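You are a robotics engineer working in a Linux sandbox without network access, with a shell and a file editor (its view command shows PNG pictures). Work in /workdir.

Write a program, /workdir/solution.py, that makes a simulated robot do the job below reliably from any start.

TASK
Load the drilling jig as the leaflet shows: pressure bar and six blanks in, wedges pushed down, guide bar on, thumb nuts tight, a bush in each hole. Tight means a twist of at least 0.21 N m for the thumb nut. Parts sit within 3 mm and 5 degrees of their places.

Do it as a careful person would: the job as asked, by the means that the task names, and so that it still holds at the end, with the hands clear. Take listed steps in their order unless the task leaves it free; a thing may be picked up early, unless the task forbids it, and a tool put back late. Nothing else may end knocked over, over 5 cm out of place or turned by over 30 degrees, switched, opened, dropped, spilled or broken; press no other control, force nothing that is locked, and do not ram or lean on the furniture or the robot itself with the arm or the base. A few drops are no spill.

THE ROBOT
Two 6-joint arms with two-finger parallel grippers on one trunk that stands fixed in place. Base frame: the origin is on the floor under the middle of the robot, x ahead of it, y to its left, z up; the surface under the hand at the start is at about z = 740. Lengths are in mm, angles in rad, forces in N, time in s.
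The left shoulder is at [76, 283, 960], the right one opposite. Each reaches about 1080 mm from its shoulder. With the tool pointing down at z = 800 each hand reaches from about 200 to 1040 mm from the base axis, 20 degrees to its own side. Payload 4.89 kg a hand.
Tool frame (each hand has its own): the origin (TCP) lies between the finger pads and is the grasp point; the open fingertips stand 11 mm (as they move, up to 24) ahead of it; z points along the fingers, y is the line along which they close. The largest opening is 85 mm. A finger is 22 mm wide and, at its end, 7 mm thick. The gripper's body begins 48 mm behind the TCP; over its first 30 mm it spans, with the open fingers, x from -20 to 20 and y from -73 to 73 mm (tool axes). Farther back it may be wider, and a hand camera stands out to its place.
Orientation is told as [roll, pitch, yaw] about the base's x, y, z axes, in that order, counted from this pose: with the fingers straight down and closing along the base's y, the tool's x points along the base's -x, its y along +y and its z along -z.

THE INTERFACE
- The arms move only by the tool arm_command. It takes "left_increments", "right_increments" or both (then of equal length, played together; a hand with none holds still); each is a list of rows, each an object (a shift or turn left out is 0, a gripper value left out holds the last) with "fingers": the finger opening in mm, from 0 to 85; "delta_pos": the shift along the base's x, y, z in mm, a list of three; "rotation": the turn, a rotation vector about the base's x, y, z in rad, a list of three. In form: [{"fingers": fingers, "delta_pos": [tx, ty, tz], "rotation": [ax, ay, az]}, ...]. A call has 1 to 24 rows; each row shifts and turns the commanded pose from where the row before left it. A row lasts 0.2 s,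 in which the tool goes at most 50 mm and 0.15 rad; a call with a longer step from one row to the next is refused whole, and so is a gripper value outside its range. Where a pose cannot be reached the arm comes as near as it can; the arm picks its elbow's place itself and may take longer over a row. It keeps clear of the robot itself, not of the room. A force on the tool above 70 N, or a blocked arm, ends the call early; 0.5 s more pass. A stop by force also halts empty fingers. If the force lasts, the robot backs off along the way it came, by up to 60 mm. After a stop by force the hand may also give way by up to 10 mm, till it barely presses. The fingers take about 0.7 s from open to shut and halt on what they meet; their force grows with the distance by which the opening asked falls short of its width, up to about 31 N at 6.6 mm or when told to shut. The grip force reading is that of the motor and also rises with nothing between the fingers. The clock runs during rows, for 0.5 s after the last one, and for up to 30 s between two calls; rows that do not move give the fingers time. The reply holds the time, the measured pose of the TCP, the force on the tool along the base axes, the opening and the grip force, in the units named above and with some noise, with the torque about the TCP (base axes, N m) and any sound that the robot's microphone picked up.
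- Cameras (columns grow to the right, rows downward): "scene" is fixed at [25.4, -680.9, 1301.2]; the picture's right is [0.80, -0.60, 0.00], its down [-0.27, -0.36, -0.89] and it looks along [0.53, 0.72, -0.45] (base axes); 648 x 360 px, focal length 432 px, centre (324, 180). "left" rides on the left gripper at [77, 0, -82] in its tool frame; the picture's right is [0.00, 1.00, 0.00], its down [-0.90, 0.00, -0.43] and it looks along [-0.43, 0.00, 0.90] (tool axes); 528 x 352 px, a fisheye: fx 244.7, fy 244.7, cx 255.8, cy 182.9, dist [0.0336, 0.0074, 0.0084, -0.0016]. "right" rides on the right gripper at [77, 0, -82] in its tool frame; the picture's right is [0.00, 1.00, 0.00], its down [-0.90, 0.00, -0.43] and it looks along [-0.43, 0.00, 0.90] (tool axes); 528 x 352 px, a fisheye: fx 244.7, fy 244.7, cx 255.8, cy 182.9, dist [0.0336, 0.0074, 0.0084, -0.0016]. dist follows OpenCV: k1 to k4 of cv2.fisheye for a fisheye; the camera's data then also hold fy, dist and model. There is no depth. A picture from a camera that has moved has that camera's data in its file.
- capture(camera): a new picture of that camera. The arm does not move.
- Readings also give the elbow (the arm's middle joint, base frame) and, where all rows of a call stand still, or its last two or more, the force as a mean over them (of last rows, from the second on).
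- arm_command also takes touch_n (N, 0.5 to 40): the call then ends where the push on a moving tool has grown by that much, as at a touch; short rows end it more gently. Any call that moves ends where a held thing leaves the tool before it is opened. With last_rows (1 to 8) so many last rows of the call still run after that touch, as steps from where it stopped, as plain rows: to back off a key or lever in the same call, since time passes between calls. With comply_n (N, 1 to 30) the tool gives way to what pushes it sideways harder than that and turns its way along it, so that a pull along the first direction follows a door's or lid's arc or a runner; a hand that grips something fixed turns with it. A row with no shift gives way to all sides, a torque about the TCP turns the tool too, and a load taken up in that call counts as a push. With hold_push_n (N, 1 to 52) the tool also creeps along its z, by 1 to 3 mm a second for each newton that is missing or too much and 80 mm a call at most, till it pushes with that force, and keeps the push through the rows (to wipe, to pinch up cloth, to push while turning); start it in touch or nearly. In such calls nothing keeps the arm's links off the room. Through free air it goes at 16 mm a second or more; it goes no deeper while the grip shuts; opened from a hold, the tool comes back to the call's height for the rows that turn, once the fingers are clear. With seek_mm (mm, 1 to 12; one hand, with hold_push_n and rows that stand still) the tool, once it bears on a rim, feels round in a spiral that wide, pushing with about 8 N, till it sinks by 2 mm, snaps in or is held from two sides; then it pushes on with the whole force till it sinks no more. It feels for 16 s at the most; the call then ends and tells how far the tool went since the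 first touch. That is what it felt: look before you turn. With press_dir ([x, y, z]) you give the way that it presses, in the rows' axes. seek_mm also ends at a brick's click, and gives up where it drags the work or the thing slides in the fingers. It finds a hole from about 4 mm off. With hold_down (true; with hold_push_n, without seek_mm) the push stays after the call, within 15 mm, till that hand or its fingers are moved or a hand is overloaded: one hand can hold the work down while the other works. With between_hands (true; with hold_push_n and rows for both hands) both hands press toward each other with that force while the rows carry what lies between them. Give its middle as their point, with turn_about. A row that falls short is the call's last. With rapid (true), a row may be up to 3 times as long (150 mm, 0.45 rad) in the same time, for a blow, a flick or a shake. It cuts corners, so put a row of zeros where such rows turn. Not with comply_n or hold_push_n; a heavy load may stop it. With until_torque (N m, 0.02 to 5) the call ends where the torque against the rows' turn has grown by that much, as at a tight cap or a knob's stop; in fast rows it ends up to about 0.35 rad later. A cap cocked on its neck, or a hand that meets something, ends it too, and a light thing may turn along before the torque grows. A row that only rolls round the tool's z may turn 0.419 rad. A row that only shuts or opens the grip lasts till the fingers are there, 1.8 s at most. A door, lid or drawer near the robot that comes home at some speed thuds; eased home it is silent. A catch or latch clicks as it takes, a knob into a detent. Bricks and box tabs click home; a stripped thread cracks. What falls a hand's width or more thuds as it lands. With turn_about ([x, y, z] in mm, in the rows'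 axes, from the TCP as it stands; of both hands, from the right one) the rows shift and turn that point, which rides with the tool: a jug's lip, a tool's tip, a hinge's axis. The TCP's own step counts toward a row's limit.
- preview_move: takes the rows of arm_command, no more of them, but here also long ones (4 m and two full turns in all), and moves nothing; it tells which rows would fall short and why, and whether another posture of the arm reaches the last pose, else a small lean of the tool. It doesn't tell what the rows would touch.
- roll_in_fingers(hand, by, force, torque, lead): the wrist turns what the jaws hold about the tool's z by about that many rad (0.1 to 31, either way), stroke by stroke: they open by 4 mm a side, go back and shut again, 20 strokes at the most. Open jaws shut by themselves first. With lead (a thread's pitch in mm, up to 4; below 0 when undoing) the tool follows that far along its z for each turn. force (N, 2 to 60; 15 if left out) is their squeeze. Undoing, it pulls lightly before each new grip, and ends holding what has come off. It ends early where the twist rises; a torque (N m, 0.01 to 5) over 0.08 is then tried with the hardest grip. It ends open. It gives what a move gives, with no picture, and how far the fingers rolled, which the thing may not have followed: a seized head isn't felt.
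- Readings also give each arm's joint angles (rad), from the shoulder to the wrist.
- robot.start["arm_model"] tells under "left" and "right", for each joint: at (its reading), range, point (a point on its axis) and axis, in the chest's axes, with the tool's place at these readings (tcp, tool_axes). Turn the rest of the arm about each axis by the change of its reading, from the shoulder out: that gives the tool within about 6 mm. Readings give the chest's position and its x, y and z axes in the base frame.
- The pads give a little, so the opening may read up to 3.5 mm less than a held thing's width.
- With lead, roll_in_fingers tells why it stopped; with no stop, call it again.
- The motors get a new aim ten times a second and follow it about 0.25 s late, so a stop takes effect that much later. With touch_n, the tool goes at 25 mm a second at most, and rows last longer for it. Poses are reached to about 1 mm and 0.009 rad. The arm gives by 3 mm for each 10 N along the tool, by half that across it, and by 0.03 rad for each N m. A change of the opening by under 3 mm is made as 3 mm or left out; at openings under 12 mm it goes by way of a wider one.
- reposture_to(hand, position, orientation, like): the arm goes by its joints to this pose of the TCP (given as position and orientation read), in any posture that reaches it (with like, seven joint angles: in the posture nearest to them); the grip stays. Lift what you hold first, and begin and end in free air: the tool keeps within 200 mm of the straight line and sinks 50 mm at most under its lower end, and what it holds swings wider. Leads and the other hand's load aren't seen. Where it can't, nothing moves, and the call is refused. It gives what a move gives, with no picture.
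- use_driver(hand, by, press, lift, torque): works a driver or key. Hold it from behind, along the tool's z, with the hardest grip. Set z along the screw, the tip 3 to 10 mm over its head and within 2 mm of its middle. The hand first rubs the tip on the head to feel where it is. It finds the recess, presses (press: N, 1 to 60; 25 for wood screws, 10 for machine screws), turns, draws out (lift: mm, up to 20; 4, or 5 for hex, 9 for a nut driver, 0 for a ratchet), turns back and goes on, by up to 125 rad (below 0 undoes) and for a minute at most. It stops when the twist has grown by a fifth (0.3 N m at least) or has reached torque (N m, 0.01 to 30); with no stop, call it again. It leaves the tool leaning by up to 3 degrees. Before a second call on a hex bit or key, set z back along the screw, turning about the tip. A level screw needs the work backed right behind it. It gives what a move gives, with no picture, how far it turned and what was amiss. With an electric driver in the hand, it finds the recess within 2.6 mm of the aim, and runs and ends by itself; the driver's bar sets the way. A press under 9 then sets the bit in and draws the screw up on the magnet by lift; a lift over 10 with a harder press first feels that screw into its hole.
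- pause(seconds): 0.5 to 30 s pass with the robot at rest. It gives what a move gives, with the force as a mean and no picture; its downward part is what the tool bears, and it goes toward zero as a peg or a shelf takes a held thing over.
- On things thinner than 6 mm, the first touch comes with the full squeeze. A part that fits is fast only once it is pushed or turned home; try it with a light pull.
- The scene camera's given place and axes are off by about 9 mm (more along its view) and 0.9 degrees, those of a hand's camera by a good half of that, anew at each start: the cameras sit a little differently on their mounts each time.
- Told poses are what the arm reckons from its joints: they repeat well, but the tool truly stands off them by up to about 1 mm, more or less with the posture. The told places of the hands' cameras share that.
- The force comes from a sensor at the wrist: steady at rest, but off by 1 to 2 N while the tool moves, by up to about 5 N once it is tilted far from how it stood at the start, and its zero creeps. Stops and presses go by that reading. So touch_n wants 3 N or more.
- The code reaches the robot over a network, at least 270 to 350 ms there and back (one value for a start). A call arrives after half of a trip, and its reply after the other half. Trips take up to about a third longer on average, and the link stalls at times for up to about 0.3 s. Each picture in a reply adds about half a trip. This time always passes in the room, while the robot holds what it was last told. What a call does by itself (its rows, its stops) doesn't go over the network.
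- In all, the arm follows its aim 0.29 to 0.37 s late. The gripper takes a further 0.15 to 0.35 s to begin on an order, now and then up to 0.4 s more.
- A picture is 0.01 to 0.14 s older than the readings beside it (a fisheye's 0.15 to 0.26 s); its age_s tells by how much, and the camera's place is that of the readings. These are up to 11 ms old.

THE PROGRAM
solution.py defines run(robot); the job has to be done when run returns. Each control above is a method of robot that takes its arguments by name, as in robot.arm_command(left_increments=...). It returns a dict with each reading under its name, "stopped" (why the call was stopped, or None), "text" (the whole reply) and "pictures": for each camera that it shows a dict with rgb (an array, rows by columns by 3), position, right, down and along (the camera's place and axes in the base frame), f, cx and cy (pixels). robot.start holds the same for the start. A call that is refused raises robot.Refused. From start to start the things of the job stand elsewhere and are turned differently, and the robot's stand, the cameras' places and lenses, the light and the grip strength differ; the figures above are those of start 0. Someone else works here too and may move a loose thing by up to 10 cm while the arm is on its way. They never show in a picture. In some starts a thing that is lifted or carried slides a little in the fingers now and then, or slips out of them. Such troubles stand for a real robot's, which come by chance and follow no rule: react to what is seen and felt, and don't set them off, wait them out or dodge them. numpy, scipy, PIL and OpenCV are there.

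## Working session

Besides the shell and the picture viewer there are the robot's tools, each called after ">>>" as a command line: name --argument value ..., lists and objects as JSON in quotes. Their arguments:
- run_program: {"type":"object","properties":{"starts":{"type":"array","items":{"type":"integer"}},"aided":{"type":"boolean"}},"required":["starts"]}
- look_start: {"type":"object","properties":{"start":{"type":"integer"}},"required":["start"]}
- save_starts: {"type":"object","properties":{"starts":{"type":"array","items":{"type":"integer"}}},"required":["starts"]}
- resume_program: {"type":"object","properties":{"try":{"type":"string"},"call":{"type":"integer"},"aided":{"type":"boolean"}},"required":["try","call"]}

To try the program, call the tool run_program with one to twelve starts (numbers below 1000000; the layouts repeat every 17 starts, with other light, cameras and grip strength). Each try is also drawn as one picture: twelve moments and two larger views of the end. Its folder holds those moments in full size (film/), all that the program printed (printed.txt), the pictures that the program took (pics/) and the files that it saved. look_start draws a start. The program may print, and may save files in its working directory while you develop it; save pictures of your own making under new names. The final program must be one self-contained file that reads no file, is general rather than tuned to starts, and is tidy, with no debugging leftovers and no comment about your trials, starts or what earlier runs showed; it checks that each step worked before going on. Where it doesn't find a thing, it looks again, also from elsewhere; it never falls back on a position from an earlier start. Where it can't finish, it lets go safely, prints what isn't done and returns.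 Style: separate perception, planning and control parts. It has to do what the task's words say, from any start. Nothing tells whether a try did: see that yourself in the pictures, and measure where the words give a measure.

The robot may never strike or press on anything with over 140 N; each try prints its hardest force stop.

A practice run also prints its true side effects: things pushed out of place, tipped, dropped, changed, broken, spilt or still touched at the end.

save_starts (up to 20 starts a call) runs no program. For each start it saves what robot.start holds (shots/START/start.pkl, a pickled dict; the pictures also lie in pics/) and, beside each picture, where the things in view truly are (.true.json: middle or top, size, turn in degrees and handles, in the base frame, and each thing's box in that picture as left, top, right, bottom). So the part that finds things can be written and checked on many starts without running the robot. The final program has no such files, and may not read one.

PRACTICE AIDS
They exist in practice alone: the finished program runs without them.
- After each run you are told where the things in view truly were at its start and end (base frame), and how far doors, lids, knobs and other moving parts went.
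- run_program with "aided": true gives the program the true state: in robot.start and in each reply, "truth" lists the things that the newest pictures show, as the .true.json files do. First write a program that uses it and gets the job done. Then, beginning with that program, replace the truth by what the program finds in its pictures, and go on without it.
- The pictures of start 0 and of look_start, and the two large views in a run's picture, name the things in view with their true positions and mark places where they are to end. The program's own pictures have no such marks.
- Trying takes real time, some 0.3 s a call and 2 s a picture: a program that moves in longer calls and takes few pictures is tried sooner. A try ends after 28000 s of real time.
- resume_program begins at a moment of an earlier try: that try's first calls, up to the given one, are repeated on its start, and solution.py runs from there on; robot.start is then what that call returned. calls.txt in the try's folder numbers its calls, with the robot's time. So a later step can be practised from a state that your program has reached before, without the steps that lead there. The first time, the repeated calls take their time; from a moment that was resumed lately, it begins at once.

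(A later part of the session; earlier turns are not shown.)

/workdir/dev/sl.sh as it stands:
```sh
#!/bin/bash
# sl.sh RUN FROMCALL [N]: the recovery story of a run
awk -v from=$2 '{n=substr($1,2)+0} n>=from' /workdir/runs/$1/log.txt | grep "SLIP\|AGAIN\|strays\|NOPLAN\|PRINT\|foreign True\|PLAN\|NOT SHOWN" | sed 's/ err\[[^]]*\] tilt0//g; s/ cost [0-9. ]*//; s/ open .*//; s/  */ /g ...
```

```bash
cd /workdir; awk '{n=substr($1,2)+0} n>=309 && n<=335' runs/063_start131/log.txt | cut -c1-220; echo ...; awk '{n=substr($1,2)+0} n>=374 && n<=402' runs/063_start131/log.txt | cut -c1-260; echo ...;  awk '{n=substr($1,2)+0} n>=470' runs/063_start131/log.txt | cut -c1-260 | head -40
```

```text
[309 1104s] found bush 0.78[ 787. -213.]z1 0.68[ 721. -240.]z1 0.64[798. -55.]z0 0.57[ 783. -175.]z0
[309 1104s]    fit3 bush 0.48 d[-0.8  0.2  0.7] r[ 6.2 -8.7 -0.1] err[1.5 6.7 5.8] tilt77
[309 1104s]    fit3 bush 0.49 d[ 0.1 -0.   0.2] r[-0.4 -0.8 -0.1] err[1.6 6.7 6. ] tilt77
[309 1104s]    fit3 bush 0.68 d[ 0.6  0.1 -1.2] r[ 5.3  2.8 -0.6] err[ 1.5  3.  13. ] tilt0
[309 1104s]    fit3 bush 0.68 d[-0.1  0.1 -0.3] r[ 1.2  0.8 -0.1] err[ 1.4  3.1 12.8] tilt0
[309 1104s]    fit3 bush 0.83 d[ 0.7  1.1 -0.6] r[ 7.6 -4.3  0.3] err[0.5 1.4 1.9] tilt0
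[309 1104s]    fit3 bush 0.83 d[ 0.   0.  -0.1] r[ 0.6 -0.2  0. ] err[0.5 1.4 1.8] tilt0
[309 1104s]    fit3 bush 0.82 d[ 0.1  1.5 -0.4] r[10.1 -6.2  0.2] err[-1.2  0.2 -0.4] tilt0
[309 1104s]    fit3 bush 0.82 d[0.1 0.2 0. ] r[ 0.8 -0.8 -0. ] err[-1.1  0.4 -0.4] tilt0
[309 1104s]    fit3 bush 0.69 d[1.2 1.3 0.6] r[ 9.4 -4.1  0.5] err[-0.5  2.3  9.1] tilt0
[309 1104s]    fit3 bush 0.69 d[0.2 0.1 0.2] r[ 0.6  0.2 -0. ] err[-0.4  2.3  9.3] tilt0
[309 1104s]    fit3 bush 0.49 d[-1.4 -0.9  0.3] r[ 4.4 -2.5  0. ] err[-3.  -5.7  6. ] tilt77
[309 1104s]    fit3 bush 0.49 d[-0.  -0.   0.1] r[ 0.3 -0.1 -0. ] err[-3.  -5.8  6.1] tilt77
[309 1104s]    fit3 bush 0.65 d[-0.3 -0.  -2.4] r[-5.9 -0.1  0.1] err[-0.3  3.2 13.5] tilt0
[309 1104s]    fit3 bush 0.66 d[-0.  -0.1 -0.4] r[-0.4 -0.4  0. ] err[-0.3  3.2 13.1] tilt0
[309 1104s]    fit3 bush 0.76 d[ 0.9  2.7 -2.5] r[14.2 -9.8 -0.2] err[-0.8  2.5  5. ] tilt0
[309 1104s]    fit3 bush 0.77 d[ 0.1  0.1 -0.3] r[ 0.6 -1.1 -0. ] err[-0.7  2.6  4.6] tilt0
[309 1104s]    fit3 bush 0.56 d[-0.3  0.3 -0.6] r[ 0.6 -3.5  0.1] err[-0.6  0.9  0.4] tilt77
[309 1104s]    fit3 bush 0.56 d[-0.  -0.  -0.1] r[ 0.1 -0.4  0. ] err[-0.6  0.8  0.3] tilt77
[309 1104s]    fit3 bush 0.62 d[-0.  -0.2 -1.6] r[  9.2 -11.3  -0.9] err[-1.1  0.1  0.9] tilt77
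[309 1104s]    fit3 bush 0.62 d[ 0.   0.  -0.3] r[ 1.  -0.8 -0.2] err[-1.1  0.1  0.7] tilt77
[309 1104s]    fit3 bush 0.68 d[-0.6  0.6 -0.1] r[ 4.1 -7.9 -0.3] err[-1.4  2.   9.2] tilt0
[309 1104s]    fit3 bush 0.68 d[ 0.1  0.1 -0. ] r[ 0.4 -0.8  0. ] err[-1.2  2.1  9.1] tilt0
[309 1104s]    fit3 bush 0.52 d[-0.7 -1.7 -0.5] r[-14.    2.3  -0.9] err[-0.8  1.1  2.7] tilt77
[309 1104s]    fit3 bush 0.54 d[ 0.3  0.5 -0.4] r[-5.1  3.1 -0.1] err[-0.5  1.6  2.2] tilt77
[309 1104s]    fit3 bush 0.48 d[ 1.1  1.1 -1.8] r[ 1.2 -5.5  0.7] err[1.9 7.1 9.9] tilt77
[309 1104s]    fit3 bush 0.48 d[ 0.1  0.1 -0.3] r[-0.8 -0.7  0.1] err[2.  7.3 9.6] tilt77
[309 1104s]    fit3 bush 0.69 d[-0.6 -2.2  0.9] r[  7.6 -14.8   0.2] err[0.4 1.7 9. ] tilt0
[309 1104s]    fit3 bush 0.71 d[ 0.1 -0.   0.4] r[ 1.7 -3.  -0.1] err[0.5 1.7 9.3] tilt0
[309 1104s]    fit3 bush 0.45 d[ 0.1  1.9 -1.1] r[ 4.1 -1.1 -0.5] err[2.4 8.  3.3] tilt77
[309 1104s]    fit3 bush 0.44 d[-0.   0.2 -0.1] r[ 0.4 -0.1 -0.1] err[2.4 8.2 3.2] tilt77
[309 1104s]    fit3 bush 0.38 d[ 0.2  0.7 -0.4] r[-3.7  1.1 -0.5] err[-0.2  2.9  4.5] tilt77
[309 1104s]    fit3 bush 0.37 d[-0.1  0.3  0.1] r[0.5 1.6 0.1] err[-0.3  3.1  4.5] tilt77
[309 1104s]    fit3 bush 0.69 d[-0.5  1.8  0.7] r[ 8.2 -3.2 -0.1] err[0.7 2.2 9.3] tilt0
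[309 1104s]    fit3 bush 0.69 d[0.2 0.1 0.1] r[1.3 0.5 0. ] err[0.9 2.4 9.4] tilt0
[309 1104s]    fit3 bush 0.46 d[-1.1 -0.9 -2.5] r[-2.6 -8.7 -0. ] err[-4.3 -6.   2.7] tilt77
[309 1104s]    fit3 bush 0.47 d[-0.1  0.  -0.5] r[-0.2 -0.8  0. ] err[-4.4 -6.   2.1] tilt77
[309 1104s]    fit3 bush 0.45 d[ 0.   0.1 -1.3] r[ 2.7  1.7 -0.4] err[-1.1 -0.2  3. ] tilt77
[309 1104s]    fit3 bush 0.46 d[-0.1 -0.3 -0.2] r[ 1.3  1.3 -0. ] err[-1.2 -0.4  2.7] tilt77
[309 1104s]    fit3 bush 0.70 d[ 1.2  0.4 -3.4] r[4.2 4.  0.2] err[-0.7  3.6  7.3] tilt0
[309 1104s]    fit3 bush 0.71 d[ 0.1 -0.2 -0.6] r[ 0.3  0.3 -0. ] err[-0.6  3.4  6.7] tilt0
[309 1104s]    fit3 bush 0.51 d[0.5 0.3 0.5] r[2.5 6.9 0.1] err[ 0.6  2.1 15.5] tilt0
[309 1104s]    fit3 bush 0.51 d[-0.1  0.1  0.2] r[ 0.3  1.1 -0.1] err[ 0.5  2.2 15.7] tilt0
[309 1104s]    fit3 bush 0.62 d[ 1.3 -0.   1.3] r[9.1 2.3 0.6] err[-0.9 -0.9  2.1] tilt0
[309 1104s]    fit3 bush 0.63 d[ 0.  -0.   0.3] r[0.7 0.4 0.2] err[-0.9 -1.   2.5] tilt0
[309 1104s]    fit3 bush 0.39 d[ 2.4  0.7 -1.6] r[ 1.   2.8 -1.7] err[ 0.9 -1.8  0.3] tilt77
[309 1104s]    fit3 bush 0.39 d[ 0.1  0.1 -0.2] r[-0.3  0.4 -0.3] err[ 1.  -1.7  0. ] tilt77
[309 1104s]    fit3 bush 0.41 d[-1.2 -2.6 -2.3] r[-2.1 -2.2  0.2] err[-1.6  1.3 10.6] tilt77
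[309 1104s]    fit3 bush 0.41 d[-0.1 -0.4 -0.7] r[-0.3 -0.   0.1] err[-1.7  0.9  9.9] tilt77
[309 1104s] strays bush 0.82[ 722. -239.  755.]z1.0 0.82[ 787. -213.  753.]z1.0 0.77[ 787. -211.  757.]z1.0 0.74[ 787. -211.  759.]z1.0 err[0.6 1.5 1.7] tilt0
[309 1104s]    fit3 bush 0.05 d[ 0.  -0.1 -4.7] r[-0.  0. -0.] err[-111.1  110.2  140.9] tilt77
[309 1104s]    fit3 bush 0.06 d[-0. -0.  1.] r[0. 0. 0.] err[-111.2  110.2  150.7] tilt77
[309 1104s]    fit3 bush 0.05 d[-0.  -0.  -1.8] r[ 0.  0. -0.] err[-111.2  110.2  151.8] tilt77
[309 1104s]    fit3 bush 0.03 d[ 0.  -0.  -4.4] r[-0.  0.  0.] err[-111.1  110.2  153.2] tilt77
[309 1104s]    in seat []
[309 1104s]    foreign False [ 787. -213.  753.]
[309 1104s]    foreign False [ 721.6 -239.5  754.7]
[309 1104s]    foreign False [798.  -54.6 748.7]
[309 1104s]    foreign False [ 783.3 -175.2  748.7]
[309 1104s] AGAIN bush missing 0 ['0.68[467. -69. 753.] err[0.1 0.3 0. ] tilt0', '0.66[ 503. -311.  753.] err[-0.3  0.6  0. ] tilt0', '0.78[ 787. -213.  753.] err[-1.  1.  0.] tilt0', '0.70[ 722. -239.  755.] err[0.6 1.5
[309 1104s] PLAN bush -85 right seat from [ 787. -213.  753.] cost 0.0 0.2 0.4 yaw -70>-60 slant 0>0 open 32 28
[311 1117s]    fit1 bush 0.71 d[0.2 0.1 0. ] r[0. 0. 0.] err[-0.7  1.   0. ] tilt0
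[313 1122s]    feel False rest[-0.3 -0.5 -0.3] rot[ 0.1 -0.1 -0. ] F[0.6 0.2 1.1] w31.9
[315 1126s]    feel False rest[-0.4 -0.5 -0.3] rot[ 0.1 -0.1 -0. ] F[ 0.4  0.3 -0.1] w17.7
[318 1132s]    held bush 0.51 w17.7 F[0.5 0.1 0.5] T[-9.  1.  2.]  err[-0.  -0.2 -0.2] tilt0
[318 1132s]    fit1 guide bar 0.81 d[ 0.5 -0.1 -0.2] r[-0.  0. -0.] err[-0.7  0.1  0. ] tilt0
[320 1138s]    feel True rest[-0.5  0.1  4.3] rot[-0.1  0.1 -0.1] F[0.2 0.1 0.8] w17.7
[323 1142s]    fit1 guide bar 0.84 d[-0.   0.  -0.1] r[-0.  0. -0.] err[-0.7  0.1 -0.1] tilt0
[323 1142s]    fit1 bush 0.84 d[-0.2 -0.1  0.4] r[ 0.  0. -0.] err[ 0.1  0.1 -0.3] tilt0
[323 1142s] PLAN bush -51 right seat from [ 721.6 -239.5  754.7] cost 0.0 0.3 0.3 yaw 68>60 slant 0>0 open 32 28
[326 1150s]    fit1 bush 0.78 d[-1.1 -1.5  0. ] r[0. 0. 0.] err[-0.6 -0.   1.7] tilt0
[328 1155s]    feel False rest[-0.7  0.  -0.1] rot[ 0.1  0.1 -0.2] F[0.4 0.5 0.3] w31.5
[330 1160s]    feel False rest[-0.6 -0.1  0.5] rot[0.1 0.1 0.3] F[ 0.3  0.4 -0.6] w18.1
[335 1169s] SLIP bush [ 61.3  13.  206.3]
[335 1169s] PRINT trouble: the right arm did not arrive: the held thing left the tool
...
[374 1266s] SLIP bush [-51.2  -0.5 182.7]
[374 1266s] PRINT trouble: the right arm did not arrive: the held thing left the tool
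[382 1281s] found bush 0.58[798. -54.]z0
[382 1281s]    fit3 bush 0.51 d[-0.5 -1.5  0.3] r[ 3.6 -2.8 -0.5] err[-5.5 -3.8  7.6] tilt77
[382 1281s]    fit3 bush 0.51 d[-0.1 -0.   0. ] r[ 0.6  0.9 -0. ] err[-5.7 -3.8  7.6] tilt77
[382 1281s]    fit3 bush 0.55 d[ 0.1 -0.5 -1.7] r[  8.3 -10.9   1.2] err[-1.   0.6 -0.1] tilt77
[382 1281s]    fit3 bush 0.53 d[ 0.1  0.2 -0.1] r[ 3.5 -3.8  0.4] err[-0.9  0.8 -0.2] tilt77
[382 1281s]    fit3 bush 0.44 d[-0.7 -1.3 -0.3] r[-4.3  2.8  0.6] err[-2.7  0.1  3.6] tilt77
[382 1281s]    fit3 bush 0.43 d[-0.3 -0.5  0. ] r[-1.5  0.7  0. ] err[-3.  -0.5  3.6] tilt77
[382 1281s]    fit3 bush 0.46 d[-0.3 -2.4 -2.1] r[ 0.1  5.8 -0.2] err[-4.  -4.8  2.7] tilt77
[382 1281s]    fit3 bush 0.48 d[ 0.1 -0.4 -0.4] r[ 0.5 -0.7  0. ] err[-3.9 -5.2  2.3] tilt77
[382 1281s]    fit3 bush 0.53 d[ 0.8  1.1 -2.8] r[-4.3 -5.8 -0.5] err[-1.3  0.7  0.6] tilt77
[382 1281s]    fit3 bush 0.53 d[ 0.2  0.  -0.5] r[-0.9 -0.9 -0.1] err[-1.1  0.7  0.1] tilt77
[382 1281s]    fit3 bush 0.44 d[ 0.2 -3.4 -1.3] r[7.1 1.1 0.1] err[-8.4 -2.2 14.1] tilt77
[382 1281s]    fit3 bush 0.44 d[ 0.2 -0.4 -0.4] r[ 1.3 -0.2  0. ] err[-8.2 -2.6 13.7] tilt77
[382 1281s]    fit3 bush 0.53 d[-0.5 -3.4 -1.2] r[ 9.5 19.7  0. ] err[-2.6 -6.6  0.2] tilt77
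[382 1281s]    fit3 bush 0.55 d[ 0.1 -0.  -0.4] r[1.7 3.1 0. ] err[-2.5 -6.7 -0.1] tilt77
[382 1281s]    fit3 bush 0.38 d[ 0.5  0.8 -1.7] r[-3.5  1.5 -0.1] err[-6.6  1.  12.8] tilt77
[382 1281s]    fit3 bush 0.37 d[ 0.2  0.2 -0.3] r[-0.1  0.3  0.1] err[-6.4  1.2 12.6] tilt77
[382 1281s]    fit3 bush 0.38 d[ 0.4  1.6 -1.4] r[-4.3  1.7 -0.1] err[-12.3   2.4  21.3] tilt77
[382 1281s]    fit3 bush 0.38 d[ 0.1  0.2 -0.3] r[-0.3  0.1 -0.1] err[-12.2   2.6  21.1] tilt77
[382 1281s]    fit3 bush 0.40 d[-0.   1.  -0.9] r[-8.1  2.8 -0.1] err[-10.6   5.3  14.2] tilt77
[382 1281s]    fit3 bush 0.40 d[-0.  -0.3 -0.3] r[-1.7  2.2 -0. ] err[-10.6   5.   13.8] tilt77
[382 1281s]    fit3 bush 0.16 d[1.1 1.7 1.2] r[ 3.7  2.8 -0.5] err[ -7.7 104.6  59.5] tilt1
[382 1281s]    fit3 bush 0.16 d[-0.1  0.   0. ] r[-0.5  0.7  0.1] err[ -7.8 104.6  59.5] tilt1
[382 1281s]    fit3 bush 0.16 d[ 0.7 -1.3 -0.7] r[-4.2  3.7 -0.1] err[-14.4  98.4  62.9] tilt1
[382 1281s]    fit3 bush 0.16 d[ 0.  -0.1 -0. ] r[-0.5 -0.   0. ] err[-14.4  98.3  62.9] tilt1
[382 1281s]    fit3 bush 0.19 d[2.4 0.2 2.2] r[-2.5  8.5 -0.6] err[ -6.2 102.9  60.9] tilt1
[382 1281s]    fit3 bush 0.19 d[-0.1  0.   0.3] r[-0.5  0.8 -0.2] err[ -6.3 102.9  61.2] tilt1
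[382 1281s]    fit3 bush 0.18 d[0.4 0.6 2. ] r[14.7 -7.8 -0.5] err[-26.9 103.   61.3] tilt1
[382 1281s]    fit3 bush 0.18 d[-0.2 -0.2  0.2] r[ 0.9 -0.5  0.2] err[-27.1 102.8  61.5] tilt1
[382 1281s]    fit3 bush 0.15 d[-0.1 -1.4  0.9] r[ 6.3 -7.5  0.3] err[-13.9  97.6  63.8] tilt1
[382 1281s]    fit3 bush 0.16 d[ 0.3 -0.1  0.1] r[-0.1 -0.4  0.1] err[-13.6  97.5  64. ] tilt1
[382 1281s]    fit3 bush 0.21 d[ 1.1  0.6 -1.1] r[13.4 -2.2 -0.9] err[-25.5  99.1  62.2] tilt1
[382 1281s]    fit3 bush 0.21 d[-0.6 -0.2 -0.1] r[ 3.5 -0.3 -0.1] err[-26.2  98.9  62.1] tilt1
[382 1281s]    fit3 bush 0.20 d[-2.3 -0.5 -1. ] r[15.5  1.1  0.1] err[-18.  102.3  55. ] tilt1
[382 1281s]    fit3 bush 0.21 d[-1.5 -0.1  0.1] r[ 0.4 -0.8 -0.1] err[-19.5 102.2  55.1] tilt1
[382 1281s]    fit3 bush 0.18 d[-1.2  0.4  1.6] r[-5.1  3.6  0.3] err[-27.4 104.6  60.1] tilt1
[382 1281s]    fit3 bush 0.19 d[-0.5 -0.3  0.2] r[-1.9  1.4 -0.1] err[-27.9 104.2  60.3] tilt1
[382 1281s]    fit3 bush 0.33 d[-0.6  2.2 -1.7] r[-3.4  6.9  0.3] err[-14.6   5.2  21.6] tilt77
[382 1281s]    fit3 bush 0.32 d[-0.1  0.3 -0.4] r[-0.8  0.1 -0. ] err[-14.7   5.5  21.2] tilt77
[382 1281s]    fit3 bush 0.24 d[-4.   1.9 -1.9] r[-0.1 -4.1  0.6] err[-10.2 100.3  61.7] tilt1
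[382 1281s]    fit3 bush 0.26 d[-0.4 -0.4 -0. ] r[-2.4  0.1  0.1] err[-10.6  99.9  61.7] tilt1
[382 1281s]    fit3 bush 0.26 d[-1.  -3.9 -1.7] r[ 1.3 -2.6  0.5] err[-28.  100.2  59.1] tilt1
[382 1281s]    fit3 bush 0.26 d[-0.1 -0.5  0.3] r[0.8 1.4 0.1] err[-28.   99.7  59.4] tilt1
[382 1281s]    fit3 bush 0.17 d[-1.2  0.5  2.2] r[ 4.9 -5.1 -0.1] err[ -5.6 103.8  60.1] tilt1
[382 1281s]    fit3 bush 0.17 d[-1.6  0.2  0. ] r[-1.4  2.3 -0.4] err[ -7.2 104.   60.2] tilt1
[382 1281s]    fit3 bush 0.24 d[ 0.7 -1.  -2.3] r[ 8.7 -1.5 -0.1] err[-26.7 101.4  56.2] tilt1
[382 1281s]    fit3 bush 0.24 d[ 0.1 -0.1 -0. ] r[ 0.6 -0.6 -0.1] err[-26.7 101.3  56.1] tilt1
[382 1281s]    fit3 bush 0.28 d[ 0.7 -1.5 -1.9] r[-7.4 11.  -3. ] err[-33.5  98.4  59.8] tilt1
[382 1281s]    fit3 bush 0.29 d[-0.  -1.3 -0.9] r[-0.6 -3.7 -1. ] err[-33.6  97.2  58.9] tilt1
[382 1281s] strays bush 0.55[797. -62. 748.]z0.9 0.54[798. -54. 748.]z0.2 0.53[798. -54. 748.]z0.8 0.51[793. -59. 756.]z-0.9 err[-2.5 -6.7 -0.1] tilt77
[382 1281s]    fit3 bush 0.08 d[-0.   0.  -3.2] r[ 0. -0.  0.] err[ 11.3 -34.8  -4.9] tilt1
[382 1281s]    fit3 bush 0.07 d[-0.1  0.  -5.6] r[ 0. -0.  0.] err[ 11.3 -34.8  -3.3] tilt1
[382 1281s]    fit3 bush 0.06 d[-0.1  0.  -7.3] r[ 0. -0.  0.] err[ 11.3 -34.9  -1. ] tilt1
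[382 1281s]    fit3 bush 0.04 d[-0.   0.  -1.7] r[-0. -0.  0.] err[ 11.3 -34.8   8.6] tilt1
[382 1281s]    in seat []
[382 1281s]    foreign False [797.9 -53.6 748.7]
[382 1281s] AGAIN bush missing 1 ['0.68[467. -69. 753.] err[0.1 0.3 0. ] tilt0', '0.66[ 503. -311.  753.] err[-0.3  0.6  0. ] tilt0', '0.64[ 783. -175.  749.] err[-0.7  1.2  0.7] tilt77', '0.58[798. -54. 749.] err[-1.1  1.4  0.7] tilt77'] TRUTH [([-63.0, 152.0
[382 1281s] PLAN bush -51 right seat from [467.1 -68.7 753. ] cost 0.0 0.1 0.3 yaw 30>50 slant 0>0 open 32 28
[384 1295s]    fit1 bush 0.79 d[-0.5  0.2  0. ] r[0. 0. 0.] err[-0.4  0.5  0. ] tilt0
[386 1300s]    feel False rest[0.5 0.3 0.5] rot[0.2 0.1 0.4] F[1.1 0.4 0.8] w32.5
[388 1304s]    feel False rest[ 0.2 -0.2  0.7] rot[0.2 0.1 0.3] F[1.1 0.2 0.2] w18.1
[391 1310s]    held bush 0.58 w18.1 F[ 0.8 -0.2  0.8] T[-4.  9.  1.]  err[-1.1  0.   0.4] tilt0
[391 1310s]    fit1 guide bar 0.85 d[-1.6  1.   0.1] r[ 0.  -0.   0.1] err[-0.3  0.1 -0.1] tilt0
[393 1314s]    feel True rest[-0.1  0.3 16.2] rot[ 0.   0.  -0.1] F[0.9 0.6 0.9] w18.1
[394 1320s]    rub [687.1  22.  892.2] -101.2 F[0.9 0.3 3. ] T[-13.   8.  -1.]
[395 1325s]    rub [686.1  22.1 891.1] -135.3 F[0.7 0.4 3.3] T[-15.   4.   8.]
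[396 1330s]    rub [687.1  21.6 882.1] -72.5 F[ 0.5  0.3 -0.2] T[-11.   5.   0.]
[397 1332s]    feel True rest[0.1 0.  4.4] rot[0. 0. 0.] F[0.5 0.3 1.2] w18.1
[400 1336s]    fit1 guide bar 0.91 d[-0.2 -0.3 -0.3] r[-0.  0. -0.] err[-0.5 -0.1 -0.4] tilt0
[400 1336s]    fit1 bush 0.89 d[ 0.1 -0.   0.9] r[-0. -0.  0.] err[-1.4 -0.1  0. ] tilt0
[400 1336s] PLAN bush -17 right seat from [ 502.7 -311.4  753. ] cost 0.0 0.1 0.4 yaw 0>50 slant 0>0 open 32 28
[402 1342s]    fit1 bush 0.77 d[-0.8  0.2  0. ] r[0. 0. 0.] err[-1.   0.8  0. ] tilt0
...
[472 1500s]    fit1 guide bar 0.83 d[-0.3  0.  -0.1] r[-0.  0. -0.] err[-0.3  0.  -0.5] tilt0
[472 1500s]    fit1 bush 0.87 d[-0.1  0.   1.1] r[ 0. -0.  0.] err[-1.3  0.1  0.1] tilt0
[484 1522s] found bush 0.35[838.  33.]z0
[484 1522s] strays bush 0.53[838.  33. 750.]z0.4 0.51[838.  40. 747.]z0.9 0.48[839.  33. 748.]z0.2 0.48[838.  33. 749.]z0.2 err[-2.4  0.   1.7] tilt77
[484 1522s]    in seat []
[484 1522s]    foreign False [838.   32.8 748.7]
[484 1522s] AGAIN bush missing 0 ['0.35[838.  33. 749.] err[-2.  -0.2  0.7] tilt77'] TRUTH 
[484 1522s] PLAN bush  right put_aside from [838.   32.8 748.7] cost 3.9 0.6 0.1 yaw -13>-21 slant 10>6 open 43.71201068356237 39.71201068356237
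[486 1556s]    fit1 bush 0.52 d[0.9 0.1 0. ] r[0.  0.5 0.1] err[-1.1 -0.1  0.7] tilt77
[488 1561s]    feel False rest[ 0.1  0.7 -0.3] rot[-0.   0.3 -0.2] F[0.1 0.1 0.3] w44.1
[489 1563s] PRINT trouble: the right hand does not hold the bush as it should
[491 1568s] found bush 
[491 1568s] PRINT CRASH Traceback (most recent call last):
[491 1568s] PRINT end; cpu 174 seated 17
```

View /workdir/runs/063_start131/film/11_1568s.png

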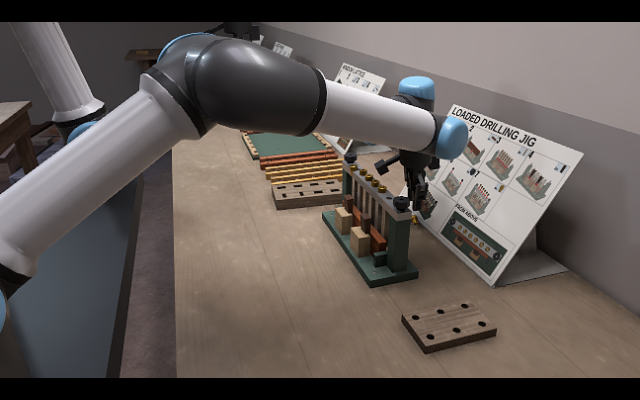

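```bash
cd /workdir; for r in 134 129 130; do echo "== $r"; dev/sl.sh 063_start$r 0 300 240 | sed -n '/SLIP/,$p' | head -48; done
```

```text
== 134
[281 1033s] SLIP bush [-62.5 28.4 192.3]
[281 1033s] PRINT trouble: the right arm did not arrive: the held thing left the tool
[289 1048s] strays bush 0.78[716. 81. 834.]z1.0 0.72[716. 83. 837.]z1.0 0.63[716. 80. 841.]z1.0 0.62[717. 82. 840.]z-1.0
[289 1048s] AGAIN bush missing 0 ['0.70[ 538. -241. 753.]', '0.67[812. -89. 753.]', '0.67[ 575. -271. 753.]', '0.65[ 739. -209. 753.]', '0.55[ 457. -348. 753.]', '0.67[716. 81. 834.]'] TRUTH 
[289 1048s] PLAN bush right put_aside from [716. 80.9 833.6]yaw 178>40 slant 15>15
[304 1094s] PLAN bush -85 right seat from [460. -20. 753.]yaw 30>40 slant 0>0
[318 1122s] PLAN bush -51 right seat from [ 538.4 -241.4 753. ]yaw -10>50 slant 0>0
[329 1144s] SLIP bush [ 260.6 -150.1 155.9]
[329 1144s] PRINT trouble: the right arm did not arrive: the held thing left the tool
[337 1160s] strays bush 0.87[ 574. -270. 755.]z1.0 0.86[ 456. -349. 753.]z1.0 0.84[ 457. -347. 758.]z1.0 0.83[ 456. -348. 757.]z1.0
[337 1160s] AGAIN bush missing 0 ['0.67[812. -89. 753.]', '0.65[ 739. -209. 753.]', '0.83[ 456. -348. 753.]', '0.74[ 574. -270. 755.]', '0.58[ 457. -345. 770.]'] TRUTH 
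[337 1160s] PLAN bush right put_aside from [ 457.3 -345.2 770.2]yaw 55>45 slant 40>51
[353 1229s] PRINT trouble: the right arm did not arrive: stopped in row 14 (right hand): the held thing left the tool; the commanded pose is now the measured one
[361 1245s] strays bush 0.67[ 564. -456. 749.]z1.0 0.67[ 564. -456. 750.]z1.0 0.66[ 564. -456. 756.]z-1.0 err[ 0.2 -0.1 -3.6] tilt180
[361 1245s] AGAIN bush missing 1 ['0.67[812. -89. 753.]', '0.65[ 739. -209. 753.]', '0.74[ 574. -270. 755.]', '0.64[ 564. -456. 753.] err[ 0.4 -0.3 0. ] tilt180'] TRUTH [([228.0, 52.0, 13.0], 0), ([475.0, -123.0, 12.0], 180), ([290.0, -113.
[361 1245s] PLAN bush -51 right seat from [ 573.5 -269.7 755.4]yaw 1>50 slant 0>0
[385 1307s] PLAN bush -17 right seat from [811.9 -89.2 753. ]yaw 50>50 slant 0>0
[396 1329s] SLIP bush [107.4 123.3 193.2]
[396 1329s] PRINT trouble: the right arm did not arrive: the held thing left the tool
[404 1344s] strays bush 0.83[ 740. -208. 755.]z1.0 0.77[ 741. -206. 762.]z1.0 0.76[ 739. -207. 761.]z1.0 0.73[ 740. -208. 764.]z-1.0
[404 1344s] AGAIN bush missing 0 ['0.64[ 564. -456. 753.] err[ 0.4 -0.3 0. ] tilt180', '0.80[ 739. -209. 753.]', '0.59[ 741. -206. 768.]', '0.52[803. -62. 749.] err[ 0.4 0. -0.3] tilt90'] TRUTH 
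[404 1344s] PLAN bush right put_aside from [ 740.6 -206.3 768.4]yaw 60>90 slant 42>51
[432 1440s] strays bush 0.57[ 532. -275. 752.]z0.2 0.57[ 532. -275. 750.]z0.2 0.56[ 532. -274. 750.]z0.2 0.56[ 532. -274. 750.]z0.2 err[-0.5 1.4 3. ] tilt90
[432 1440s] AGAIN bush missing 0 ['0.64[ 564. -456. 753.] err[ 0.4 -0.3 0. ] tilt180', '0.80[ 739. -209. 753.] err[ -63.6 -147. 4. ] tilt90', '0.52[803. -62. 749.] err[ 0.4 0. -0.3] tilt90', '0.57[ 532. -274. 749.] err[-0.4 1.9 -0.3] tilt90
[432 1440s] PLAN bush -17 right seat from [ 739.4 -209. 753. ]yaw 80>60 slant 0>0
[441 1464s] strays bush 
[441 1464s] AGAIN bush missing 1 ['0.64[ 564. -456. 753.] err[ 0.4 -0.3 0. ] tilt180', '0.52[803. -62. 749.] err[ 0.4 0. -0.3] tilt90', '0.57[ 532. -274. 749.] err[-0.4 1.9 -0.3] tilt90'] TRUTH [([295.0, -156.0, 9.0], 90), ([475.0, -124.0, 
[441 1464s] PLAN bush right put_aside from [ 564.4 -456.3 753. ]yaw -20>0 slant 38>52
[460 1538s] strays bush 0.60[ 569. -479. 750.]z0.2 0.60[ 569. -479. 750.]z0.2 0.60[ 569. -479. 750.]z0.2 0.56[ 569. -480. 747.]z0.2 err[-1. 0.2 1.4] tilt90
[460 1538s] AGAIN bush missing 1 ['0.52[803. -62. 749.] err[ 0.4 0. -0.3] tilt90', '0.57[ 532. -274. 749.] err[-0.4 1.9 -0.3] tilt90', '0.63[ 569. -479. 749.] err[-1. 0. -0.3] tilt90'] TRUTH [([295.0, -156.0, 9.0], 90), ([498.0, -118.0, 8.0
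[460 1538s] PLAN bush right put_aside from [ 569. -479. 748.7]yaw 1>0 slant 32>45
[473 1573s] PRINT trouble: the bush is not to be brought to the jig
[473 1573s] PLAN bush -17 right seat from [ 570. -480. 753.]yaw -20>50 slant 0>0
[484 1599s] SLIP bush [ 19.2 -8. 216.2]
[484 1599s] PRINT trouble: the right arm did not arrive: the held thing left the tool
[492 1614s] strays bush 0.80[681. -0. 910.]z1.0 0.80[681. -0. 910.]z1.0 0.80[681. -0. 910.]z1.0 0.56[680. -0. 917.]z-1.0
[492 1614s] AGAIN bush missing 1 ['0.57[ 532. -274. 749.] err[-0.4 1.9 -0.3] tilt90', '0.68[681. -0. 910.]', '0.55[802. -61. 749.] err[-0.7 1.3 -0.3] tilt90'] TRUTH [([-84.0, -0.0, 154.0], 0), ([295.0, -156.0, 9.0], 90), ([20.0, -8.0, 169.0
[492 1614s] PLAN bush -17 right seat from [680.5 -0.3 910.1]yaw 28>50 slant 0>0
[506 1651s] PLAN bush right put_aside from [ 531.6 -274.1 748.7]yaw -90>-90 slant 32>45
[520 1686s] PLAN bush 17 right seat from [ 530. -480. 753.]yaw -20>50 slant 0>0
[538 1733s] PLAN bush right put_aside from [802.3 -60.7 748.7]yaw -72>-70 slant 25>52
[552 1770s] PLAN bush 51 right seat from [ 670. -480. 753.]yaw -20>50 slant 0>0
[576 1818s] strays bush 0.38[662. -77. 806.]z0.6 0.32[665. -6. 816.]z0.2 0.31[666. -76. 817.]z-0.9 0.30[663. -76. 807.]z0.2
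[576 1818s] AGAIN bush missing 1 [] TRUTH [([-85.0, 0.0, 155.0], 0), ([16.0, 0.0, 155.0], 0), ([-18.0, 0.0, 155.0], 0), ([-51.0, 0.0, 155.0], 0), ([50.0, -1.0, 154.0], 0), ([202.0, -129.0, 13.0], 180)]
[593 1862s] AGAIN bush missing 0 ['0.54[ 558. -183. 753.] err[-0.2 0.1 0. ] tilt180'] TRUTH 
[600 1885s] strays bush 0.73[ 558. -183. 755.]z-1.0 0.70[ 558. -182. 747.]z1.0 0.64[ 558. -182. 750.]z1.0 err[-0.5 0.4 1.9] tilt180
[600 1885s] AGAIN bush missing 0 ['0.69[ 558. -182. 753.] err[-0.4 0.6 0. ] tilt180'] TRUTH 
[600 1885s] PLAN bush right put_aside from [ 557.6 -182.4 753. ]yaw 10>-0 slant 38>52
== 129
[385 1366s] SLIP bush [439.7 -68.3 181.7]
[385 1366s] PRINT trouble: the right arm did not arrive: the held thing left the tool
[393 1384s] strays bush 0.85[ 639. -480. 753.]z1.0 0.81[ 638. -479. 758.]z1.0 0.79[ 637. -478. 759.]z1.0 0.73[ 639. -480. 762.]z-1.0
[393 1384s] AGAIN bush missing 0 ['0.69[ 645. -188. 753.]', '0.65[ 718. -187. 753.]', '0.60[ 815. -163. 753.]', '0.57[ 811. -336. 753.]', '0.82[ 639. -480. 753.]', '0.63[ 497. -499. 749.] err[ 0.9 -0.2 0.7] tilt77'] TRUTH 
[393 1384s] PLAN bush -85 right seat from [ 639.3 -480. 753. ]yaw -20>0 slant 0>0
[404 1416s] SLIP bush [-46.3 -1.1 216.7]
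[404 1416s] PRINT trouble: the right arm did not arrive: the held thing left the tool
[412 1433s] strays bush 0.28[588. 208. 963.]z0.2 0.27[600. 208. 963.]z0.2 0.24[626. 209. 953.]z0.2 0.24[601. 210. 960.]z0.2 err[-88.5 -26.1 215.2] tilt77
[412 1433s] AGAIN bush missing 1 ['0.69[ 645. -188. 753.]', '0.65[ 718. -187. 753.]', '0.60[ 815. -163. 753.]', '0.57[ 811. -336. 753.]', '0.63[ 497. -499. 749.] err[ 0.9 -0.2 0.7] tilt77'] TRUTH [([208.0, 6.0, 13.0], 0), ([355.0, 171.0, 13
[412 1433s] PLAN bush -85 right seat from [ 645.3 -188. 753. ]yaw -130>-120 slant 0>0
[431 1496s] PLAN bush -51 right seat from [ 717.8 -187.2 753. ]yaw 10>50 slant 0>0
[449 1546s] PLAN bush right put_aside from [ 496.9 -499.2 748.7]yaw 46>-20 slant 46>31
[462 1582s] PLAN bush -17 right seat from [ 530. -480. 753.]yaw -20>50 slant 0>0
[477 1612s] PLAN bush 17 right seat from [ 814.7 -163. 753. ]yaw 40>50 slant 0>0
[485 1631s] PRINT trouble: the right arm did not arrive: stopped in row 9 (right hand): the held thing left the tool; the commanded pose is now the measured one
[493 1647s] strays bush 0.67[739. -84. 755.]z-1.0 0.67[739. -84. 755.]z-1.0 0.67[739. -84. 757.]z-1.0 0.65[739. -84. 750.]z1.0 err[-0. -0.2 2. ] tilt180
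[493 1647s] AGAIN bush missing 1 ['0.57[ 811. -336. 753.]', '0.65[739. -84. 753.] err[-0.1 -0.3 0. ] tilt180'] TRUTH [([-85.0, -0.0, 155.0], 0), ([355.0, 171.0, 13.0], 0), ([104.0, 100.0, 14.0], 180), ([-17.0, -0.0, 155.0], 0), ([-214.0, 37
[493 1647s] PLAN bush 17 right seat from [ 810.6 -335.9 753. ]yaw 0>50 slant 0>0
[504 1674s] SLIP bush [321.2 153.6 193.3]
[504 1674s] PRINT trouble: the right arm did not arrive: the held thing left the tool
[512 1691s] strays bush 0.54[ 794. -326. 750.]z0.2 0.54[ 794. -326. 749.]z0.2 0.54[ 794. -325. 750.]z0.2 0.54[ 794. -325. 751.]z0.2 err[-0.3 0.5 2. ] tilt77
[512 1691s] AGAIN bush missing 1 ['0.65[739. -84. 753.] err[-0.1 -0.3 0. ] tilt180', '0.59[ 794. -326. 749.] err[-0.3 0.4 0.7] tilt77'] TRUTH [([-85.0, -0.0, 155.0], 0), ([346.0, 155.0, 8.0], 77), ([104.0, 100.0, 14.0], 180), ([-17.0, -0.0,
[512 1691s] PLAN bush right put_aside from [ 793.7 -325.6 748.7]yaw -87>-20 slant 46>31
[520 1716s] PRINT trouble: the right arm did not arrive: stopped in row 7 (right hand): the held thing left the tool; the commanded pose is now the measured one
[529 1737s] strays bush 0.59[ 790. -365. 752.]z0.4 0.55[ 791. -365. 748.]z0.2 0.55[ 791. -365. 748.]z0.2 0.54[ 791. -365. 749.]z0.2 err[-0.6 -0.2 3.8] tilt77
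[529 1737s] AGAIN bush missing 1 ['0.65[739. -84. 753.] err[-0.1 -0.3 0. ] tilt180', '0.60[ 791. -365. 749.] err[-0.2 0.3 0.7] tilt77'] TRUTH [([-85.0, -0.0, 155.0], 0), ([385.0, 152.0, 8.0], 77), ([104.0, 100.0, 14.0], 180), ([-17.0, -0.0,
[529 1737s] PLAN bush right put_aside from [ 790.8 -364.7 748.7]yaw -79>-20 slant 46>31
[542 1775s] PLAN bush 17 right seat from [ 670. -480. 753.]yaw -20>50 slant 0>0
[556 1804s] NOPLAN [('bush', array([738.9, -84.3, 753. ]))]
[566 1824s] strays bush 0.68[739. -84. 753.]z-1.0 0.57[739. -84. 748.]z1.0 0.57[739. -84. 749.]z1.0 0.56[739. -84. 749.]z1.0 err[ 0.2 -0.1 0.5] tilt180
[566 1824s] AGAIN bush missing 1 ['0.63[739. -84. 753.] err[ 0.3 -0.1 0. ] tilt180'] TRUTH [([-85.0, -0.0, 155.0], 0), ([17.0, -0.0, 155.0], 0), ([104.0, 100.0, 14.0], 180), ([-17.0, -0.0, 155.0], 0), ([-214.0, 37.0, 9.0], 77), ([-51.0, -0.
[566 1824s] PRINT trouble: there was no room to grip the bush
[566 1824s] NOPLAN [('bush', array([739.3, -84.1, 753. ]))]
[577 1853s] strays bush 0.67[739. -84. 754.]z-1.0 0.60[739. -84. 749.]z1.0 0.60[739. -84. 749.]z1.0 err[ 0.2 -0.1 1. ] tilt180
[577 1853s] AGAIN bush missing 1 ['0.63[739. -84. 753.] err[ 0.4 -0. 0. ] tilt180'] TRUTH [([-85.0, -0.0, 155.0], 0), ([17.0, -0.0, 155.0], 0), ([104.0, 100.0, 14.0], 180), ([-17.0, -0.0, 155.0], 0), ([-214.0, 37.0, 9.0], 77), ([-51.0, -0.0
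[577 1853s] PRINT trouble: there was no room to grip the bush
[577 1853s] NOPLAN [('bush', array([739.4, -84. , 753. ]))]
[588 1881s] strays bush 0.67[739. -84. 754.]z-1.0 0.58[739. -84. 749.]z1.0 0.57[739. -84. 749.]z1.0 err[ 0.1 -0.2 1.1] tilt180
[588 1881s] AGAIN bush missing 1 ['0.63[739. -84. 753.] err[ 0.3 -0.2 0. ] tilt180'] TRUTH [([-85.0, -0.0, 155.0], 0), ([17.0, -0.0, 155.0], 0), ([104.0, 100.0, 14.0], 180), ([-17.0, -0.0, 155.0], 0), ([-214.0, 37.0, 9.0], 77), ([-51.0, -0.
[588 1881s] PRINT trouble: there was no room to grip the bush
[588 1881s] NOPLAN [('bush', array([739.3, -84.2, 753. ]))]
[599 1909s] strays bush 0.67[739. -84. 754.]z-1.0 0.67[739. -84. 754.]z-1.0 0.57[739. -84. 749.]z1.0 0.57[739. -84. 749.]z1.0 err[ 0.3 -0.2 0.9] tilt180
[599 1909s] AGAIN bush missing 1 ['0.62[739. -84. 753.] err[ 0.3 -0.2 0. ] tilt180'] TRUTH [([-85.0, -0.0, 155.0], 0), ([17.0, -0.0, 155.0], 0), ([104.0, 100.0, 14.0], 180), ([-17.0, -0.0, 155.0], 0), ([-214.0, 37.0, 9.0], 77), ([-51.0, -0.
[599 1909s] PRINT trouble: there was no room to grip the bush
[599 1909s] NOPLAN [('bush', array([739.3, -84.2, 753. ]))]
[610 1938s] strays bush 0.67[739. -84. 754.]z-1.0 0.64[739. -85. 742.]z1.0 0.59[739. -84. 749.]z1.0 err[ 0.2 -0.1 1. ] tilt180
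[610 1938s] AGAIN bush missing 1 ['0.63[739. -84. 753.] err[ 0.3 -0.1 0. ] tilt180'] TRUTH [([-85.0, -0.0, 155.0], 0), ([17.0, -0.0, 155.0], 0), ([104.0, 100.0, 14.0], 180), ([-17.0, -0.0, 155.0], 0), ([-214.0, 37.0, 9.0], 77), ([-51.0, -0.
[610 1938s] PRINT trouble: there was no room to grip the bush
== 130
[281 1017s] SLIP bush [ 109.3 -210.8 191.2]
[281 1017s] PRINT trouble: the right arm did not arrive: the held thing left the tool
[289 1033s] strays bush 0.85[ 403. -172. 757.]z1.0 0.75[ 402. -172. 756.]z-1.0 0.72[ 403. -170. 763.]z1.0 0.71[ 403. -171. 763.]z-1.0
[289 1033s] AGAIN bush missing 0 ['0.70[ 569. -433. 753.]', '0.65[ 535. -302. 753.]', '0.63[ 808. -126. 753.] err[318.4 -16.1 5. ] tilt77', '0.58[ 446. -267. 753.]', '0.83[ 403. -171. 753.]', '0.58[ 490. -109. 749.] err[-0.4 0.5 0.7] tilt77
[289 1033s] PLAN bush -85 right seat from [ 402.6 -171.4 753. ]yaw 20>40 slant 0>0
[300 1066s] SLIP bush [-83.7 0.3 181.7]
[300 1066s] PRINT trouble: the right arm did not arrive: the held thing left the tool
[308 1082s] strays bush 0.82[687. 105. 903.]z1.0 0.56[687. 106. 909.]z-1.0 0.25[670. 227. 949.]z-1.0 0.25[638. 243. 929.]z0.4 err[0.3 0.3 0.9] tilt1
[308 1082s] AGAIN bush missing 0 ['0.70[ 569. -433. 753.]', '0.65[ 535. -302. 753.]', '0.63[ 808. -126. 753.]', '0.58[ 446. -267. 753.]', '0.58[ 490. -109. 749.] err[-0.4 0.5 0.7] tilt77', '0.82[687. 105. 903.] err[0.3 0.3 0.8] tilt1'] TRUT
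[308 1082s] PLAN bush -85 right seat from [687.3 105.3 902.8]yaw 60>50 slant 0>0
[319 1112s] SLIP bush [-85.5 0.3 194.5]
[319 1112s] PRINT trouble: the right arm did not arrive: the held thing left the tool
[327 1127s] strays bush 0.78[687. 107. 904.]z1.0 0.54[689. 105. 909.]z-0.9 0.41[669. 238. 945.]z-0.8 0.26[669. 243. 942.]z-1.0 err[-0.9 -0.2 0.4] tilt13
[327 1127s] AGAIN bush missing 0 ['0.70[ 569. -433. 753.]', '0.65[ 535. -302. 753.]', '0.63[ 808. -126. 753.]', '0.58[ 446. -267. 753.]', '0.58[ 490. -109. 749.] err[-0.4 0.5 0.7] tilt77', '0.51[687. 106. 897.] err[-0.6 -1.3 -6.7] tilt13'] 
[327 1127s] PLAN bush -85 right seat from [687.4 105.7 897.3]yaw 50>50 slant 0>0
[445 1490s] PRINT trouble: the bush does not go in
[453 1510s] PLAN bush -85 right seat from [ 420. -480. 753.]yaw -30>0 slant 0>0
[464 1531s] SLIP bush [ 469.5 -254.4 191.7]
[464 1531s] PRINT trouble: the right arm did not arrive: the held thing left the tool
[472 1549s] strays bush 0.81[ 568. -433. 753.]z1.0 0.70[ 568. -434. 763.]z-1.0 0.69[ 566. -433. 760.]z1.0 0.68[ 566. -433. 765.]z-1.0
[472 1549s] AGAIN bush missing 0 ['0.65[ 535. -302. 753.]', '0.63[ 808. -126. 753.]', '0.58[ 446. -267. 753.]', '0.58[ 490. -109. 749.] err[-0.4 0.5 0.7] tilt77', '0.69[ 568. -433. 753.]', '0.62[ 396. -510. 749.] err[-0.4 -0.2 0.7] tilt77']
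[474 1561s] PRINT not done: bush in place, bush pushed down, last look
[474 1561s] PRINT end; cpu 112 seated 12
```

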